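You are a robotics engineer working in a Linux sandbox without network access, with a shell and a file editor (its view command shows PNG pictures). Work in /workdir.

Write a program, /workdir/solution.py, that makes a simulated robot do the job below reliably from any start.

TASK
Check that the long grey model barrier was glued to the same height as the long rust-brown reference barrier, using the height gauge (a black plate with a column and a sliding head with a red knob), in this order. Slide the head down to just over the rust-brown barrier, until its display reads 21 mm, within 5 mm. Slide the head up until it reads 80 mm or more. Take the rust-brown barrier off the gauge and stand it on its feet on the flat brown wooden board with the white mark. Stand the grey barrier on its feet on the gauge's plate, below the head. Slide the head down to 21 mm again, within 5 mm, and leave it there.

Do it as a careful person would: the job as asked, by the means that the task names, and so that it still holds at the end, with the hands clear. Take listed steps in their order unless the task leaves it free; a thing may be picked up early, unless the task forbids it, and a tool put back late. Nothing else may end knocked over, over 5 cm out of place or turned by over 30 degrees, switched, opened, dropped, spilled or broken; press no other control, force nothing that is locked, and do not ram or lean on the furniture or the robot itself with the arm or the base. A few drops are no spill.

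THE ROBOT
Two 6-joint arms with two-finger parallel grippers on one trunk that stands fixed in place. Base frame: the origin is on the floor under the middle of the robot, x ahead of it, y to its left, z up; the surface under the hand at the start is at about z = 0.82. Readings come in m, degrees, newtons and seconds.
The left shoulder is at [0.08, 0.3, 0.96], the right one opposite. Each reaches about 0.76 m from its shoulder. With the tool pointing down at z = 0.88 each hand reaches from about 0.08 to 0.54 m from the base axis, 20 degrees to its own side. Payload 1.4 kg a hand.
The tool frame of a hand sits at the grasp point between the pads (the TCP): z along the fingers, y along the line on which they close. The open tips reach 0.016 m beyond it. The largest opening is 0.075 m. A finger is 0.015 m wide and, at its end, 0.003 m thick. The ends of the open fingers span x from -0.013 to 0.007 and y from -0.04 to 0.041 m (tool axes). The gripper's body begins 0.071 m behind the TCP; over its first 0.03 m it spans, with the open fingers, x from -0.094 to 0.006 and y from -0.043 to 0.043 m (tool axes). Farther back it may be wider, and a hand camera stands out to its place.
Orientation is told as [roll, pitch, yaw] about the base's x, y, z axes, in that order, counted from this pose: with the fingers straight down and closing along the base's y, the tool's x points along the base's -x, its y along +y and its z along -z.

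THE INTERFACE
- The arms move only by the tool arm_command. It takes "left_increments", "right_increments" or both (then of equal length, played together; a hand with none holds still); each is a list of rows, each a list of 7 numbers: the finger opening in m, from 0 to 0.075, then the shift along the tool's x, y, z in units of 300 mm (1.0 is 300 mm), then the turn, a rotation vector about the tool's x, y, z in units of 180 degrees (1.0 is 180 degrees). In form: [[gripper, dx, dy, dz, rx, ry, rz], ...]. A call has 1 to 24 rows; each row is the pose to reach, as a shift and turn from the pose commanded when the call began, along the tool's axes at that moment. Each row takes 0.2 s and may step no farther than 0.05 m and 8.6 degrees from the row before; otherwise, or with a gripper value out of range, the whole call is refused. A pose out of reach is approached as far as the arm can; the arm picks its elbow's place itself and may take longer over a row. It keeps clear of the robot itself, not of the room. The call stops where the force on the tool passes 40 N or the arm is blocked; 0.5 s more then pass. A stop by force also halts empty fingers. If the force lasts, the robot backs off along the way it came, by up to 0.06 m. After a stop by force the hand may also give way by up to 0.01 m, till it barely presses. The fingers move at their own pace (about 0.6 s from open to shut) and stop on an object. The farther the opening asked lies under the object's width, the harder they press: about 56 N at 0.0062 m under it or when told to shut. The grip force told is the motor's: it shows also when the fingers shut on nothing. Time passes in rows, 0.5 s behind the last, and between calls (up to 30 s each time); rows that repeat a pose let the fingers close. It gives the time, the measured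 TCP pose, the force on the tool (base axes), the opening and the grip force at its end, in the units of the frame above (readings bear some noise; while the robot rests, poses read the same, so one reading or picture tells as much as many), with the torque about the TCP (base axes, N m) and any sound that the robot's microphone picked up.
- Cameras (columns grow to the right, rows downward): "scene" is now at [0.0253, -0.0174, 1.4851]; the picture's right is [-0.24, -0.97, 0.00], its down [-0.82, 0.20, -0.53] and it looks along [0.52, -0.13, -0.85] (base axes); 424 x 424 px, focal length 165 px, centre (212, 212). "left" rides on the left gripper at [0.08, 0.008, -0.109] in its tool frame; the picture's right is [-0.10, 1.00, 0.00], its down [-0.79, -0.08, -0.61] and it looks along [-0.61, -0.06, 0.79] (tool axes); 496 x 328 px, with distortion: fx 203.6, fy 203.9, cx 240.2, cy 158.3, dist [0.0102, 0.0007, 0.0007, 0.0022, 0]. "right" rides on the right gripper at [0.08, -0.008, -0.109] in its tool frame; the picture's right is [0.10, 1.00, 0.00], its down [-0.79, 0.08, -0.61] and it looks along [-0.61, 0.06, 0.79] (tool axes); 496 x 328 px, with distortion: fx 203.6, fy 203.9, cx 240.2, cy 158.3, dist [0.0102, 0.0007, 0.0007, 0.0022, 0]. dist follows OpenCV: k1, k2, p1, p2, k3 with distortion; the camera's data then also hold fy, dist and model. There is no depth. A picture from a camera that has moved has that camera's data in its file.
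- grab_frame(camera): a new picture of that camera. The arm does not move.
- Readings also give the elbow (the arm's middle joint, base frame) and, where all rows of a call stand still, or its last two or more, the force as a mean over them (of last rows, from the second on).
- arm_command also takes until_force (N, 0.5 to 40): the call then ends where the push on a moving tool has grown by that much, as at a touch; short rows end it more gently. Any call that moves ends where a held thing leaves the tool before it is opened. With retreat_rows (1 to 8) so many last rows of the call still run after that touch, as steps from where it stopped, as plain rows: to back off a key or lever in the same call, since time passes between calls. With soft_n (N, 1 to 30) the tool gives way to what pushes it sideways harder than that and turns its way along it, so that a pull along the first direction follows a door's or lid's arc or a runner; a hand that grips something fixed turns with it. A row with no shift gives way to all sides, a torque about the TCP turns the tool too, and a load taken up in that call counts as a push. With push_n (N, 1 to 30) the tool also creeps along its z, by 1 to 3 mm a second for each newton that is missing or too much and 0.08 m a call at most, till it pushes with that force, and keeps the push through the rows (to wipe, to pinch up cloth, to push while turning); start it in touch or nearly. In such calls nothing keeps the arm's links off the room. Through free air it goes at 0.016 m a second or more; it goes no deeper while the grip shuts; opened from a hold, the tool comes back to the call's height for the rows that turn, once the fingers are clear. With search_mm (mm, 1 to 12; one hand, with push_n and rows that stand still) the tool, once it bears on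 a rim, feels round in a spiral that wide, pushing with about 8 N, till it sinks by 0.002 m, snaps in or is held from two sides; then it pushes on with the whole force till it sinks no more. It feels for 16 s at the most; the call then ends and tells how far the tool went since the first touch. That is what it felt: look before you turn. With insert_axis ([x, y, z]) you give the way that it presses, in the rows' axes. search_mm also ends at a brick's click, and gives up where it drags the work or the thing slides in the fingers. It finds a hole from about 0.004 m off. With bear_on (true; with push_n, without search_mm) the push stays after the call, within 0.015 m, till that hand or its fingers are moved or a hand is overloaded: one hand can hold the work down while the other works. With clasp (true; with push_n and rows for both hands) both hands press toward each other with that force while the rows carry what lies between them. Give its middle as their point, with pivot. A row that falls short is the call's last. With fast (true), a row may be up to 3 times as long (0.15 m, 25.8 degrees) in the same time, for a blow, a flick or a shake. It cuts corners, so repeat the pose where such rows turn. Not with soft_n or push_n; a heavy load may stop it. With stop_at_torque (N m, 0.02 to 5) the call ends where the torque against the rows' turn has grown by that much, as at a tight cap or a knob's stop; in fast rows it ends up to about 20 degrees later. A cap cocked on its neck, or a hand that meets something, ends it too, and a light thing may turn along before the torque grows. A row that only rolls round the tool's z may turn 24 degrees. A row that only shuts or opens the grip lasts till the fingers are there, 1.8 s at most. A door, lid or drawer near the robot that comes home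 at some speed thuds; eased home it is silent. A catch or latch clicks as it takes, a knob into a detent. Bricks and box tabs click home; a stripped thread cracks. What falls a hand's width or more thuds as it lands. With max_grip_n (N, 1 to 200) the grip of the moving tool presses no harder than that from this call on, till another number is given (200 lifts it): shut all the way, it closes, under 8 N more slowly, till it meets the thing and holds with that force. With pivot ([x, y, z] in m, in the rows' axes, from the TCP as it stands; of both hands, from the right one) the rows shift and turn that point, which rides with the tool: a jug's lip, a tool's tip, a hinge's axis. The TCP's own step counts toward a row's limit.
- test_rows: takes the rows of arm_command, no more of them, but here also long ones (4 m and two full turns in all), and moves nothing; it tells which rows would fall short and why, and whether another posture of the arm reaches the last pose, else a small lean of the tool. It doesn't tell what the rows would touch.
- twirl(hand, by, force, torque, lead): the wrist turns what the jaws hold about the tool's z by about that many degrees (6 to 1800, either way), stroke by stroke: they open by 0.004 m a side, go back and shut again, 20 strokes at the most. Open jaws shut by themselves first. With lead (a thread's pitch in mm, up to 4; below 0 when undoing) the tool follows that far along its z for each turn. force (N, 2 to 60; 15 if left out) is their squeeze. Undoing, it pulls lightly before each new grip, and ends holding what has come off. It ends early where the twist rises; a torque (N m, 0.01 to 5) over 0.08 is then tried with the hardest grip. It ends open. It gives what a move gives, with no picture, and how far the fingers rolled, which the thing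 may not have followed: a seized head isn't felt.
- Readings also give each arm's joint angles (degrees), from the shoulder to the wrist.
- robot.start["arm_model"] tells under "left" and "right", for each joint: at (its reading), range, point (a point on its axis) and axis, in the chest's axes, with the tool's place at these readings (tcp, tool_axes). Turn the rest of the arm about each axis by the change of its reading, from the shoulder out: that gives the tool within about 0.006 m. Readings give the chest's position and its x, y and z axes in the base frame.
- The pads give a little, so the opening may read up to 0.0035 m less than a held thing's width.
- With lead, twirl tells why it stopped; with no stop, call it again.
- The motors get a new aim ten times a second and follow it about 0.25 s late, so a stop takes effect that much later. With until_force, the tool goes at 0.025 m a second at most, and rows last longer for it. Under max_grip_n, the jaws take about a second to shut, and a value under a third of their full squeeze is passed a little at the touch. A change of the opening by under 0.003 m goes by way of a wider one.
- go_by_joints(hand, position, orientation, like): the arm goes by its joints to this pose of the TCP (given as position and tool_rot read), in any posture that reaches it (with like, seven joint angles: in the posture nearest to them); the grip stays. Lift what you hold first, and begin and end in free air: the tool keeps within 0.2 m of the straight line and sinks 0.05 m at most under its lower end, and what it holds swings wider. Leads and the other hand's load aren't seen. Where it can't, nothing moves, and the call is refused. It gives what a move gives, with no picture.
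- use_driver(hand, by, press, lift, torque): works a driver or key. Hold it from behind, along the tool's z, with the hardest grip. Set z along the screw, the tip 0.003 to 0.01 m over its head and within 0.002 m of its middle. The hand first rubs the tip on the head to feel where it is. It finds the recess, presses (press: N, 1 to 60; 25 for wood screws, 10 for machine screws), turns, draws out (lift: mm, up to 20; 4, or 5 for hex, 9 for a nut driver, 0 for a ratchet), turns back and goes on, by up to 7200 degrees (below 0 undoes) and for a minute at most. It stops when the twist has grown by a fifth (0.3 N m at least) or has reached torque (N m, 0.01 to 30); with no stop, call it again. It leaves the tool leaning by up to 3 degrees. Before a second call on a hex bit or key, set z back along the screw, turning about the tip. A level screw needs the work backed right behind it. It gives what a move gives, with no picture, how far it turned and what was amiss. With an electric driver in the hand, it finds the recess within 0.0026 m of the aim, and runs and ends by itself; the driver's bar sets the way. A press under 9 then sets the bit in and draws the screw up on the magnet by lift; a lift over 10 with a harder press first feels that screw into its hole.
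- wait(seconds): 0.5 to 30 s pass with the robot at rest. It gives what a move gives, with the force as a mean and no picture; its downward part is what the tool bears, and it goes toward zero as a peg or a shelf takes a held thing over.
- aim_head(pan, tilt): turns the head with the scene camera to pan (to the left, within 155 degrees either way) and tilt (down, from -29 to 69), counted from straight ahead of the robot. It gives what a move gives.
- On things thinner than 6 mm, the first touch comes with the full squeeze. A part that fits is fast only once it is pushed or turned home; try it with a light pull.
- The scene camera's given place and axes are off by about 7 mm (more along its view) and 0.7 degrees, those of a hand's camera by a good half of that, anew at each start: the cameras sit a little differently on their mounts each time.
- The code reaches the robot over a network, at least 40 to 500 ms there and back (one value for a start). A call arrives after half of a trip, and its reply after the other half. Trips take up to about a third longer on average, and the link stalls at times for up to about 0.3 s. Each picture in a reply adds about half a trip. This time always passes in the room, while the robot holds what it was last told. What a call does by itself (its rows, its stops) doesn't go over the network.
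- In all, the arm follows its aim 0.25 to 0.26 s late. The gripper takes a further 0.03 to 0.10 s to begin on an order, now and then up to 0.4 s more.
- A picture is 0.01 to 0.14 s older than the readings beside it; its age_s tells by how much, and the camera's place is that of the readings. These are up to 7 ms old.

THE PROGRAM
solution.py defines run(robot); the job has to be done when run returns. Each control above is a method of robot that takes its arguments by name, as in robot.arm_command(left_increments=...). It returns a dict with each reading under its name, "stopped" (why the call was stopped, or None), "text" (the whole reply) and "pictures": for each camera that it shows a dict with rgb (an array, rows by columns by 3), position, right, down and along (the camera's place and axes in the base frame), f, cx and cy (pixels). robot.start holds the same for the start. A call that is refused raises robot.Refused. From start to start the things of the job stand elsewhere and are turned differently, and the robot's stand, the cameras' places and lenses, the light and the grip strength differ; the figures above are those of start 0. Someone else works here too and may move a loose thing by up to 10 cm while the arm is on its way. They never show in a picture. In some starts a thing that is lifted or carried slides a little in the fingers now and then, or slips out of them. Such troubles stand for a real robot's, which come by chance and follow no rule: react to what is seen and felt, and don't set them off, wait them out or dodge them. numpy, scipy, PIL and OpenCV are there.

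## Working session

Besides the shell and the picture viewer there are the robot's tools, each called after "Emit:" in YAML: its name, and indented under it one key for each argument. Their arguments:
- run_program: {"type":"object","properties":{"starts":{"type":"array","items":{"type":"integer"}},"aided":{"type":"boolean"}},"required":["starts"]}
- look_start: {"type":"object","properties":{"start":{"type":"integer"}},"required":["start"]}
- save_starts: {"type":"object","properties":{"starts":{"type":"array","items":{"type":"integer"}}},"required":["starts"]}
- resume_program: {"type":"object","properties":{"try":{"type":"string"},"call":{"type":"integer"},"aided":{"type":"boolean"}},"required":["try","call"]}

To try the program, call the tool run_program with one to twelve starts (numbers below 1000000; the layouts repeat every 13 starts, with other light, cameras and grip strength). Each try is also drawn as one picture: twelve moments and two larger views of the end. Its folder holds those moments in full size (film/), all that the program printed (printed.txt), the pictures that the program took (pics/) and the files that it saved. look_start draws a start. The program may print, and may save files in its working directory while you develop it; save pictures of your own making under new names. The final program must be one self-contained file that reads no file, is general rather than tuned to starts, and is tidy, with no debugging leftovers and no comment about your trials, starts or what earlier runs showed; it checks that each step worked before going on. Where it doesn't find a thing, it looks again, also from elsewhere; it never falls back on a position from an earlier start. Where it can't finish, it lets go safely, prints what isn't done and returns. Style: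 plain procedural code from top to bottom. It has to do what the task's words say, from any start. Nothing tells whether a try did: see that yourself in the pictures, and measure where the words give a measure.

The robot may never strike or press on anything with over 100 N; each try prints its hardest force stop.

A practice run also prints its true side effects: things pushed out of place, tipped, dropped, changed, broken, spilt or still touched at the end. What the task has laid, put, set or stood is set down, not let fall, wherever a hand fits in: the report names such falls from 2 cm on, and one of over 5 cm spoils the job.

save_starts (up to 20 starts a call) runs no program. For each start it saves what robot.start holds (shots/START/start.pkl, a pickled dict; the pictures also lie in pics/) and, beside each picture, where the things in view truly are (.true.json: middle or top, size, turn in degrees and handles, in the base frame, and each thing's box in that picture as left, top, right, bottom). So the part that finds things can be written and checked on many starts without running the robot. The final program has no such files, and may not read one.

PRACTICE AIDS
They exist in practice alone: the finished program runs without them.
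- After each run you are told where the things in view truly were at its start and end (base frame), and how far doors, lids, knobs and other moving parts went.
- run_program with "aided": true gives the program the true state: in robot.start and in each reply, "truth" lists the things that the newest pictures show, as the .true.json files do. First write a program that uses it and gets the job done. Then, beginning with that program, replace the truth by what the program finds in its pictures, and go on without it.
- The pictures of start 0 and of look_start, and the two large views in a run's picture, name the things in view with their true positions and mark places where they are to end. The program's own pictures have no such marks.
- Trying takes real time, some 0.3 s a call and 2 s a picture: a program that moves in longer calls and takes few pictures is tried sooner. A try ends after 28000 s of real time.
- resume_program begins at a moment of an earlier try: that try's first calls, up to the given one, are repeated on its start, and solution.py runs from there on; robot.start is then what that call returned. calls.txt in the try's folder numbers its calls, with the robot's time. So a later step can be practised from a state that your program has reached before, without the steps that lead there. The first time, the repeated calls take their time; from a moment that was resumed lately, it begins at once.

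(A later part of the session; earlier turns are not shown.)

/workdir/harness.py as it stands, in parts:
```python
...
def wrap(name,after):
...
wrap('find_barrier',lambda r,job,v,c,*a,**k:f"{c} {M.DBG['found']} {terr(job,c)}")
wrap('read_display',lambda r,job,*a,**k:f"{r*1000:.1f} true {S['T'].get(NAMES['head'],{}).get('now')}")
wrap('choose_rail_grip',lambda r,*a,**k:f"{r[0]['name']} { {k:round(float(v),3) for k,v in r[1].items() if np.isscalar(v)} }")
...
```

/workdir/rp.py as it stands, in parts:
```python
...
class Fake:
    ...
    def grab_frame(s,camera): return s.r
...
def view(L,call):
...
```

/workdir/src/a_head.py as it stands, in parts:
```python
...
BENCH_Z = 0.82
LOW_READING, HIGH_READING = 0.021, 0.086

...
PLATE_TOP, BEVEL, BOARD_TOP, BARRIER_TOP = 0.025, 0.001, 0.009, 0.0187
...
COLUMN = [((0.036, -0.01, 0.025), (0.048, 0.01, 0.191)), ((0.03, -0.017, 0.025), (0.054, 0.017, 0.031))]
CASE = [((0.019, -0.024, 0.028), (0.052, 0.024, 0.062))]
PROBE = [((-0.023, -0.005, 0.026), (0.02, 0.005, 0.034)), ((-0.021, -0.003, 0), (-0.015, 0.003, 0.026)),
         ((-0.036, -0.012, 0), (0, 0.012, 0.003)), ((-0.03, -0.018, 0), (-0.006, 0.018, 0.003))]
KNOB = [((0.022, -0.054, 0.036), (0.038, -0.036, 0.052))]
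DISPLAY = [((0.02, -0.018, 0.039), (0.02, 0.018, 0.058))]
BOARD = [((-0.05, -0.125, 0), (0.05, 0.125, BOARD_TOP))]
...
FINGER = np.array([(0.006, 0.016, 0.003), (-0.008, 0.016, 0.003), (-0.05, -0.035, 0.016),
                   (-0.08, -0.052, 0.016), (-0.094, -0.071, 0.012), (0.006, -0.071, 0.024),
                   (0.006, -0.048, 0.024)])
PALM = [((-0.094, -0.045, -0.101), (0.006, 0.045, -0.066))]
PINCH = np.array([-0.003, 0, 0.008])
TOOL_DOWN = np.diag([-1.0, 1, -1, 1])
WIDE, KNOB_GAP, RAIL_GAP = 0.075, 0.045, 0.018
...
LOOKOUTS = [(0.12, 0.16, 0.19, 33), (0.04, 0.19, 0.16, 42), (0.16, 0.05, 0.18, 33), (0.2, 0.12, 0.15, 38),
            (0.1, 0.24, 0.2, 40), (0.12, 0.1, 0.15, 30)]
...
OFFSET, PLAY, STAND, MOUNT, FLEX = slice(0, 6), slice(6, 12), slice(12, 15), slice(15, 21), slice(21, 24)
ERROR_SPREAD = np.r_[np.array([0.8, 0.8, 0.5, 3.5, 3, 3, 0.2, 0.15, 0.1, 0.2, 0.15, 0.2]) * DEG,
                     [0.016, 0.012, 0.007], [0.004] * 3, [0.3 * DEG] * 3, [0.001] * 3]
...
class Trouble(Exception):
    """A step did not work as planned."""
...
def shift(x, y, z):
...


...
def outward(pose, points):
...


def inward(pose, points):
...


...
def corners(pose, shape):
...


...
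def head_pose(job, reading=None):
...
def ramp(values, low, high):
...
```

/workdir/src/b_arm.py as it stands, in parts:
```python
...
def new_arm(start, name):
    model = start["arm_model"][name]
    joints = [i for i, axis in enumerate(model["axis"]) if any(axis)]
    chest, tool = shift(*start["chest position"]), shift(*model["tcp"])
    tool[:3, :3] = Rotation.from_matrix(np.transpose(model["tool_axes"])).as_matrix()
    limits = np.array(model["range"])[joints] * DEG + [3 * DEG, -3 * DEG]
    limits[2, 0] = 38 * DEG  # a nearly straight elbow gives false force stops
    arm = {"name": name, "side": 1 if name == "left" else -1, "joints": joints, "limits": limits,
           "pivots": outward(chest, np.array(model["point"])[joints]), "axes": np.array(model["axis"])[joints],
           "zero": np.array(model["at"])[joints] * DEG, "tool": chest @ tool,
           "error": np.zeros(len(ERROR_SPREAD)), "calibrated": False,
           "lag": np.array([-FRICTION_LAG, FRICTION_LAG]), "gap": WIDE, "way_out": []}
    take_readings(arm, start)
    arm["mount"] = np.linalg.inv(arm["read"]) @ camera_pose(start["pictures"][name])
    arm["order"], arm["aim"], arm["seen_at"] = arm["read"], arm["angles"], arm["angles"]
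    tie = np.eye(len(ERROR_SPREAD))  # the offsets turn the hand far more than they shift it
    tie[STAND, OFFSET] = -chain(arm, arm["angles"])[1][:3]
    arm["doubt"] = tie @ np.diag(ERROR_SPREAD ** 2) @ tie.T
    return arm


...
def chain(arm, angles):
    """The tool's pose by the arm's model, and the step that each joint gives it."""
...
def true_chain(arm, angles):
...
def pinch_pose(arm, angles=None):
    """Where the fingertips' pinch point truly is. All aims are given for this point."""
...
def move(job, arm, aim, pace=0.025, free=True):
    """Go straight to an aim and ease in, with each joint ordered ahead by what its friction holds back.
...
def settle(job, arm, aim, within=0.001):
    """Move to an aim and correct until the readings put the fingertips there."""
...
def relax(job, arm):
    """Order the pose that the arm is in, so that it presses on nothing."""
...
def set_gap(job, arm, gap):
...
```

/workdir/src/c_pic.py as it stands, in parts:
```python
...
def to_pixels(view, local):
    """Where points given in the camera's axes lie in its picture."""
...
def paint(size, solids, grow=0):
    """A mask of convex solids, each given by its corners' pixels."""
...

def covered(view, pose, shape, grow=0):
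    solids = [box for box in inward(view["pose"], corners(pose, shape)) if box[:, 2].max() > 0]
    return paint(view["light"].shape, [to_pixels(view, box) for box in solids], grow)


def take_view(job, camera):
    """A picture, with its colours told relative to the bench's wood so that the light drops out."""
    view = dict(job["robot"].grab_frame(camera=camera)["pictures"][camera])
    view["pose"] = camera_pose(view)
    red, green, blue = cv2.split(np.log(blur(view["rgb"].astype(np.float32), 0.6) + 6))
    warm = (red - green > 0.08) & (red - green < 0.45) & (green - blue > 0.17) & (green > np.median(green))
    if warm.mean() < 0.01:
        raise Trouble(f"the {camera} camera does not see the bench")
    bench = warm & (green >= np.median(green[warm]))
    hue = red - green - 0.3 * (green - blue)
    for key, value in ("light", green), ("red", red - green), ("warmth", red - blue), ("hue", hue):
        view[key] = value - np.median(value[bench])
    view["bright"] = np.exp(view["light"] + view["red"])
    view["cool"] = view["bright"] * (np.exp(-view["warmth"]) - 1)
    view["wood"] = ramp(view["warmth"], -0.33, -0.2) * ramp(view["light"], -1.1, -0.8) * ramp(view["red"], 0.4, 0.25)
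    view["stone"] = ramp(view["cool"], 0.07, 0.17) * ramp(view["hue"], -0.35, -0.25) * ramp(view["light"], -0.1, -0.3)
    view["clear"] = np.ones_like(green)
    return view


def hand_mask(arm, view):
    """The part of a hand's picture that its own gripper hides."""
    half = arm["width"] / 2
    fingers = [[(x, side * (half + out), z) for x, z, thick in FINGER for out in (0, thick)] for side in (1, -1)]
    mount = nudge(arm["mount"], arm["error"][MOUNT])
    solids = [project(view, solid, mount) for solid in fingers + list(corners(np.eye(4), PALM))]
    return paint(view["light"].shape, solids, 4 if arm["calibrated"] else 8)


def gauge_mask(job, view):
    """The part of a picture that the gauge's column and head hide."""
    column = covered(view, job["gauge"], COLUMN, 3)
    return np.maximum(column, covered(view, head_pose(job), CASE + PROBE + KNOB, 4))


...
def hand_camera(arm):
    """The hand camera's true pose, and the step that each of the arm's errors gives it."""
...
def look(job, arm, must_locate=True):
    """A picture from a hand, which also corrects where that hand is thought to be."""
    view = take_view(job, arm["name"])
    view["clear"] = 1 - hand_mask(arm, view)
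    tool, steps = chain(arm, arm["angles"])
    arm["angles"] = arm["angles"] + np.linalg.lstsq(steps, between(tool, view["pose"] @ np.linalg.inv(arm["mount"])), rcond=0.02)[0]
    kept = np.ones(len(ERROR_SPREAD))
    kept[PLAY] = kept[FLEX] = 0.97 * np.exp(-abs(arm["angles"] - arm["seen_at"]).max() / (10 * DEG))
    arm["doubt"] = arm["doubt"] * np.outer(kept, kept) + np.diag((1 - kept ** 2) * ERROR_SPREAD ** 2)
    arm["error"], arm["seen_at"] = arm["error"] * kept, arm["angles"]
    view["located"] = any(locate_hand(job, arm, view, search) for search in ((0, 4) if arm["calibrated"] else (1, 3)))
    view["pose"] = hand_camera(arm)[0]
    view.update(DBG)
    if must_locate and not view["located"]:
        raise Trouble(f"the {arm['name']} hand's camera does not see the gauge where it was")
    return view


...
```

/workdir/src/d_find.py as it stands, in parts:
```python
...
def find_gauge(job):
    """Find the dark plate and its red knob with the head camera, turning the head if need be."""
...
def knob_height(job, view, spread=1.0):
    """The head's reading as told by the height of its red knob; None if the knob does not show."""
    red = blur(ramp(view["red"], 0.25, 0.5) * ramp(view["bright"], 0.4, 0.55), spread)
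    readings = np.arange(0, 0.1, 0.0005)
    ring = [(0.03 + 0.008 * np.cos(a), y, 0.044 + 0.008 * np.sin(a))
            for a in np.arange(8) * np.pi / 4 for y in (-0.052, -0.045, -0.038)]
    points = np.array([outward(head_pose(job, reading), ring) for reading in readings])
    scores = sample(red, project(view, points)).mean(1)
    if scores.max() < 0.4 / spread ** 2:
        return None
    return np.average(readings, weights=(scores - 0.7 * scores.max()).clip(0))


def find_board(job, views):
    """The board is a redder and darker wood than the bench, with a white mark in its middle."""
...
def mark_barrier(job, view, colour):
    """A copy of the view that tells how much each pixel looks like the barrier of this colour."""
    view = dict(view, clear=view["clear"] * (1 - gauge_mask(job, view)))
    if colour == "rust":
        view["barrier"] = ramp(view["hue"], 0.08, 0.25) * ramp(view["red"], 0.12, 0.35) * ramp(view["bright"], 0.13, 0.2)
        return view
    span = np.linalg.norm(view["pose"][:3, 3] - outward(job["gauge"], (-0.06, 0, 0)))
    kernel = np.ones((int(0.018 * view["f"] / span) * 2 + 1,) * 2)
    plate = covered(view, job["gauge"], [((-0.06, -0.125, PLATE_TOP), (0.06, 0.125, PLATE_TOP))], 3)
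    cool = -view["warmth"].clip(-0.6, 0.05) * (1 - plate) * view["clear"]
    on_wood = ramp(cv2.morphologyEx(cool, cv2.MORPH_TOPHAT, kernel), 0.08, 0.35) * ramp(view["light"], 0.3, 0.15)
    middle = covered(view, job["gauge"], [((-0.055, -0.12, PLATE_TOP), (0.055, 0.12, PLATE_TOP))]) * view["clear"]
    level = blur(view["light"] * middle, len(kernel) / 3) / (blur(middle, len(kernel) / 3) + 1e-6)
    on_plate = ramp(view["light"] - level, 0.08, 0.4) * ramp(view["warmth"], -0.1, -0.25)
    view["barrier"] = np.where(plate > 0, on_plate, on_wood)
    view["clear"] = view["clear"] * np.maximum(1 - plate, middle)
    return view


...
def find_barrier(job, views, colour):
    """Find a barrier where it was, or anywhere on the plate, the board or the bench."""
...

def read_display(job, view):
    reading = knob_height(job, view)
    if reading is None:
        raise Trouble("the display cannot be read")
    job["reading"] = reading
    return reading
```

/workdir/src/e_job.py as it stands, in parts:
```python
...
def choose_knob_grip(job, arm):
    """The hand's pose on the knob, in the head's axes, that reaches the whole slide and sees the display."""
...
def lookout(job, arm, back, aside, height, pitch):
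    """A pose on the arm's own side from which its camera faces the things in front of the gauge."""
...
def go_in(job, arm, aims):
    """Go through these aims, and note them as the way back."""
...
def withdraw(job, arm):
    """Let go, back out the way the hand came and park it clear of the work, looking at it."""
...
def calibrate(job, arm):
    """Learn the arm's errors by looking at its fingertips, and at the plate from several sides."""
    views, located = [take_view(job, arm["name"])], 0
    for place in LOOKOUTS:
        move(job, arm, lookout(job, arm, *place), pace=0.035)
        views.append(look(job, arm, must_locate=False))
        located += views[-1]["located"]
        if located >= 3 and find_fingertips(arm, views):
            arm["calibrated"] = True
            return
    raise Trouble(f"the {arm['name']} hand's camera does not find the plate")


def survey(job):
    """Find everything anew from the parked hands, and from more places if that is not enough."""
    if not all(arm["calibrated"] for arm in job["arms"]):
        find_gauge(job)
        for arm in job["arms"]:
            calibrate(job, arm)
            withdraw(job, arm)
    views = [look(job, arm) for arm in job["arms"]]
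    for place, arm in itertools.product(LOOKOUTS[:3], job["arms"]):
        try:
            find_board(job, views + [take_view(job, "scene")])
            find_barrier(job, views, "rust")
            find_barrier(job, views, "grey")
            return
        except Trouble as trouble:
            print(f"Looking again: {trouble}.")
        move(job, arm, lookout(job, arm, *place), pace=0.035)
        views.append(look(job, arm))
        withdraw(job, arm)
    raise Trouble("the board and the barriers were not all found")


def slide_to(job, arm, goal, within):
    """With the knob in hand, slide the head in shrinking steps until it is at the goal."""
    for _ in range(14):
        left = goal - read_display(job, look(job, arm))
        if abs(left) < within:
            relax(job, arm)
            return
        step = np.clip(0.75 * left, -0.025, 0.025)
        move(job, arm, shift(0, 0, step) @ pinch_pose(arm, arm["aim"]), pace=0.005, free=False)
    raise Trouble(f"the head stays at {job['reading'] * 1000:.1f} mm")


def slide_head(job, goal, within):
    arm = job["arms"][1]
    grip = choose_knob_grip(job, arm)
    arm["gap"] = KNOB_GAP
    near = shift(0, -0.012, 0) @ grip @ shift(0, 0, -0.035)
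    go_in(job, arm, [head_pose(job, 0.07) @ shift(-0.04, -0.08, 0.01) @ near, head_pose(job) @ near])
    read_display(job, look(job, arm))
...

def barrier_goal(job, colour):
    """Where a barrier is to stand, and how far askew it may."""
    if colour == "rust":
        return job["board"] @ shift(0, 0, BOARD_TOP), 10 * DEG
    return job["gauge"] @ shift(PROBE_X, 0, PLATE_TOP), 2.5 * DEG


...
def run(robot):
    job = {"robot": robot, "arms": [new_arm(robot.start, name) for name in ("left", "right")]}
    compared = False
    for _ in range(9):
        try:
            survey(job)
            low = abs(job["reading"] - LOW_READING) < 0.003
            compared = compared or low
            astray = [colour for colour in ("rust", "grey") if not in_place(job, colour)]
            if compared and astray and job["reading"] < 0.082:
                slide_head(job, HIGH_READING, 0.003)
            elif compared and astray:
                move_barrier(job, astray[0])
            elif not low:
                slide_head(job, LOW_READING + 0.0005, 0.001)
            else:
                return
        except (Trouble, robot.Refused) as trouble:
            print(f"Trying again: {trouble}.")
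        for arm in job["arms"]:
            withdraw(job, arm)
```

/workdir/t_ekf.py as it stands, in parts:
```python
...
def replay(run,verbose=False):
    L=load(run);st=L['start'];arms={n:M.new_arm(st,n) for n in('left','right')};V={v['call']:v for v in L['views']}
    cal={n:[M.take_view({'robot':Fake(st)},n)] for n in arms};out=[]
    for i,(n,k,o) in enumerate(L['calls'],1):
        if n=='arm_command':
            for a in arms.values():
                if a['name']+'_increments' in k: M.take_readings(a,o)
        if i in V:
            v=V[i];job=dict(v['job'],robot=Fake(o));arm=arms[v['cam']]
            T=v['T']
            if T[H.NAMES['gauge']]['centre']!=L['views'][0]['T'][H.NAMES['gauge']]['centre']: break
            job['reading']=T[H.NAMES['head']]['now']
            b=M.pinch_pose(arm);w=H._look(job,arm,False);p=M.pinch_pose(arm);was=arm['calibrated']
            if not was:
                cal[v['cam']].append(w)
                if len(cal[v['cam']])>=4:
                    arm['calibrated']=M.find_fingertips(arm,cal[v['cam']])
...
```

```bash
cd /workdir && cp -r src src_v2 && python - <<'E'
import re
def sub(f,a,b):
    s=open(f).read();assert s.count(a)==1,(f,a,s.count(a));open(f,'w').write(s.replace(a,b))
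def cut(f,a,b,new):
    s=open(f).read();i=s.index(a);j=s.index(b,i) if b else len(s);open(f,'w').write(s[:i]+new+s[j:])
open('ed.py','w').write('''def sub(f,a,b):
    f='/workdir/'+f;s=open(f).read();assert s.count(a)==1,(f,a,s.count(a));open(f,'w').write(s.replace(a,b))
def cut(f,a,b,new):
    f='/workdir/'+f;s=open(f).read();i=s.index(a);j=s.index(b,i) if b else len(s);open(f,'w').write(s[:i]+new+s[j:])
A,B,C,D,E='src/a_head.py','src/b_arm.py','src/c_pic.py','src/d_find.py','src/e_job.py'
''')
A,B,C,D,E='src/a_head.py','src/b_arm.py','src/c_pic.py','src/d_find.py','src/e_job.py'
sub(A,"KNOB = [((0.022, -0.054, 0.036), (0.038, -0.036, 0.052))]\nDISPLAY = [((0.02, -0.018, 0.039), (0.02, 0.018, 0.058))]","KNOB = [((0.022, -0.054, 0.037), (0.038, -0.036, 0.053))]")
sub(A,"PALM = [((-0.094, -0.045, -0.101), (0.006, 0.045, -0.066))]","PALM = [((-0.094, -0.045, -0.101), (0.006, 0.045, -0.066))]\nWRIST = [((-0.078, -0.034, -0.24), (-0.01, 0.034, -0.101)), ((-0.01, -0.026, -0.145), (0.105, 0.026, -0.098))]")
cut(C,"def hand_mask(","def gauge_mask",'''def hands_mask(job, view):
    """The part of a picture that the hands hide."""
    solids = []
    for arm in job["arms"]:
        tool, half = true_chain(arm, arm["angles"])[0], arm["width"] / 2
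        solids += list(corners(tool, PALM if view["camera"] == arm["name"] else PALM + WRIST))
        solids += [outward(tool, [(x, side * (half + out), z) for x, z, thick in FINGER for out in (0, thick)])
                   for side in (1, -1)]
    return covered(view, solids, 4 if all(arm["calibrated"] for arm in job["arms"]) else 8)


''')
cut(C,"def covered(","def take_view",'''def covered(view, solids, grow=0):
    """The part of a picture that these convex solids cover."""
    solids = [inward(view["pose"], solid) for solid in solids]
    return paint(view["light"].shape, [to_pixels(view, solid) for solid in solids if solid[:, 2].max() > 0], grow)


''')
sub(C,'''    column = covered(view, job["gauge"], COLUMN, 3)
    return np.maximum(column, covered(view, head_pose(job), CASE + PROBE + KNOB, 4))''','''    column = covered(view, corners(job["gauge"], COLUMN), 3)
    return np.maximum(column, covered(view, corners(head_pose(job), CASE + PROBE + KNOB), 4))''')
sub(C,'view = dict(job["robot"].grab_frame(camera=camera)["pictures"][camera])','view = dict(job["robot"].grab_frame(camera=camera)["pictures"][camera], camera=camera)')
sub(C,'''    view["clear"] = 1 - hand_mask(arm, view)
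''','')
sub(C,'''    view["located"] = any(''','''    view["pose"] = hand_camera(arm)[0]
    view["clear"] = 1 - hands_mask(job, view)
    view["located"] = any(''')
sub(D,'covered(view, job["gauge"], [((-0.06, -0.125, PLATE_TOP), (0.06, 0.125, PLATE_TOP))], 3)','covered(view, corners(job["gauge"], [((-0.06, -0.125, PLATE_TOP), (0.06, 0.125, PLATE_TOP))]), 3)')
sub(D,'covered(view, job["gauge"], [((-0.055, -0.12, PLATE_TOP), (0.055, 0.12, PLATE_TOP))])','covered(view, corners(job["gauge"], [((-0.055, -0.12, PLATE_TOP), (0.055, 0.12, PLATE_TOP))]))')
sub(D,'ramp(view["bright"], 0.4, 0.55), spread)','ramp(view["bright"], 0.15, 0.25), spread)')
sub(D,'0.044 + 0.008','0.045 + 0.008')
sub(D,'0.4 / spread ** 2','0.35 / spread ** 2')
cut(D,"def read_display",None,'''def find_head(job, views):
    """Take the gauge's reading from the height of its head over the plate."""
    readings = [reading for reading in (knob_height(job, view) for view in views) if reading is not None]
    if not readings or np.ptp(readings) > 0.008:
        raise Trouble("the gauge's knob was not found")
    job["reading"] = np.median(readings)
''')
sub(B,'''    tie = np.eye(len(ERROR_SPREAD))  # the offsets turn the hand far more than they shift it
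    tie[STAND, OFFSET] = -chain(arm, arm["angles"])[1][:3]
    arm["doubt"] = tie @ np.diag(ERROR_SPREAD ** 2) @ tie.T
''','''    tie = np.eye(len(ERROR_SPREAD))  # the offsets turn the hand far more than they shift it
    tie[STAND, OFFSET] = -chain(arm, arm["angles"])[1][:3]
    arm["first_doubt"] = tie @ np.diag(ERROR_SPREAD ** 2) @ tie.T
''')
sub(E,'''    views, located = [take_view(job, arm["name"])], 0
''','''    arm.update(error=np.zeros(len(ERROR_SPREAD)), doubt=arm["first_doubt"], calibrated=False)
    views, located = [take_view(job, arm["name"])], 0
''')
cut(E,"def survey(","def barrier_goal",'''def survey(job):
    """Find everything anew from the parked hands, and from more places if that is not enough."""
    views = [look(job, arm, must_locate=False) for arm in job["arms"] if arm["calibrated"]]
    if sum(view["located"] for view in views) < 2:
        find_gauge(job)
        for arm in job["arms"]:
            calibrate(job, arm)
            withdraw(job, arm)
        views = [look(job, arm) for arm in job["arms"]]
    for place, arm in itertools.product(LOOKOUTS[:3], job["arms"]):
        try:
            find_head(job, views)
            find_board(job, views + [take_view(job, "scene")])
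            find_barrier(job, views, "rust")
            find_barrier(job, views, "grey")
            return
        except Trouble as trouble:
            print(f"Looking again: {trouble}.")
        move(job, arm, lookout(job, arm, *place), pace=0.035)
        views.append(look(job, arm))
        withdraw(job, arm)
    raise Trouble("the knob, the board and the barriers were not all found")


def slide_head(job, goal):
    """Take the knob, which is on the right, and slide the head in shrinking steps until it is at the goal."""
    arm = job["arms"][1]
    grip = choose_knob_grip(job, arm)
    near = shift(0, -0.012, 0) @ grip @ shift(0, 0, -0.035)
    arm["gap"] = KNOB_GAP
    go_in(job, arm, [head_pose(job, 0.07) @ shift(-0.04, -0.08, 0.01) @ near])
    look(job, arm)
    go_in(job, arm, [head_pose(job) @ near])
    for aim, within in (shift(0, -0.005, 0) @ grip @ shift(0, 0, -0.008), 0.003), (grip, 0.002):
        find_head(job, [look(job, arm)])
        settle(job, arm, head_pose(job) @ aim, within)
    set_gap(job, arm, 0)
    way = np.sign(goal - job["reading"])
    for _ in range(14):
        if not 0.012 < arm["width"] < 0.023:
            raise Trouble("the knob is not in the fingers")
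        arm["way_out"][-1] = pinch_pose(arm) @ np.linalg.inv(grip) @ near
        find_head(job, [look(job, arm)])
        left = (goal - job["reading"]) * way
        if left < 0.0018:
            relax(job, arm)
            set_gap(job, arm, KNOB_GAP)
            return
        step = way * min(0.75 * (left - 0.0005), 0.025)
        move(job, arm, shift(0, 0, step) @ pinch_pose(arm, arm["aim"]), pace=0.005, free=False)
    raise Trouble(f"the head stays at {job['reading'] * 1000:.0f} mm")


def check_held(arm, colour):
    if not 0.0008 < arm["width"] < 0.005:
        raise Trouble(f"the {colour} barrier is not in the fingers")


''')
sub(E,"slide_head(job, HIGH_READING, 0.003)","slide_head(job, HIGH_READING)")
sub(E,"slide_head(job, LOW_READING + 0.0005, 0.001)","slide_head(job, LOW_READING)")
sub(E,"LOW_READING) < 0.003\n","LOW_READING) < 0.0035\n")
sub(A,"0.021, 0.086","0.021, 0.087")
sub('harness.py',"""wrap('read_display',lambda r,job,*a,**k:f"{r*1000:.1f}""","""wrap('find_head',lambda r,job,*a,**k:f"{job['reading']*1000:.1f}""")
sub('t_ekf.py',"""    cal={n""","""    for a in arms.values(): a['doubt']=a['first_doubt']
    cal={n""")
sub('t_ekf.py',"robot=Fake(o));","robot=Fake(o),arms=list(arms.values()));")
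E
sh build.sh; time python t_ekf.py 1 '009_start1[389]' 2>&1 | cut -c1-170 | tail -30; nproc
```

```text
/workdir/t_ekf.py:36: RuntimeWarning: Mean of empty slice
  print(len(A),'fail',sum(not r['ok'] for r in A),'rms d',np.sqrt(np.mean([r['d']**2 for r in C],0)*100),'mm x10; bias x10',np.nanmean([r['mm'] for r in A],0)*10)
009_start13 l True [-0.2 -0.1  0.   0.5  0.7 -1.8] [-4.2 -2.   1.1  3.  -1.9  0.5] [1.6 1.6 1.2 1.4]
   15 r True [111, 163] [ -42.1 -190.2  162.6] [-2.7 -0.3  2.3] [-0.   0.1  nan] [32 12 29 38] [32 12 81 38] 13
009_start13 r True [-0.4 -0.1  0.   1.2 -0.3 -4. ] [-0.6  1.9  0.9  2.6 -0.7 -0.3] [-0.3  1.  -0.4  1.5]
   42 r True [56, 64] [ 32.4 -45.5  87.8] [-0.2 -0.3  0.1] [-0.  0. nan] [ 9  0 47  0] [ 9  0 49  6] 34
   60 r True [100, 101] [ 32.6 -50.1  97.8] [-0.3 -5.4 -0.6] [-0.  0. nan] [31  0 46 23] [31  0 46 24] 7
009_start18 l True [-0.1  0.1  0.1  2.   1.2 -3. ] [11.7 12.3 -0.2  3.  -2.3 -4.3] [ 1.1 -2.1  1.7 -2.3]
009_start18 r True [-0.1  0.   0.1  2.2 -0.1 -1.3] [11.6 12.7  0.3 -2.8 -0.7  4.7] [ 2.5  0.4 -0.4 -0.2]
009_start19 l True [-0.1  0.1  0.   3.2  2.9  1.9] [-2.1 -0.1 -0.2  1.   2.2 -2.4] [-0.8 -2.2 -0.6 -1.7]
009_start19 r True [ 0.3  0.   0.1  1.6 -0.6  0.9] [ 0.2 -4.6  0.3 -1.7 -2.4  7.7] [ 3.7  2.7 -1.1  2.5]
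206 fail 0 rms d [ 9.7 12.6  7.5] mm x10; bias x10 [-0.1 -0.1  nan]
chi [ 1.2  3.6 34.6]
standoff 7 [ -0.4   5.1 -64.9  87.7] [0.3 1.  0.8 1.1]
grip 32 [  0.3  32.6 -45.6  67.1] [0.3 0.3 1.8 0.4]
2
real	0m9.492s
user	0m9.079s
sys	0m0.697s
```

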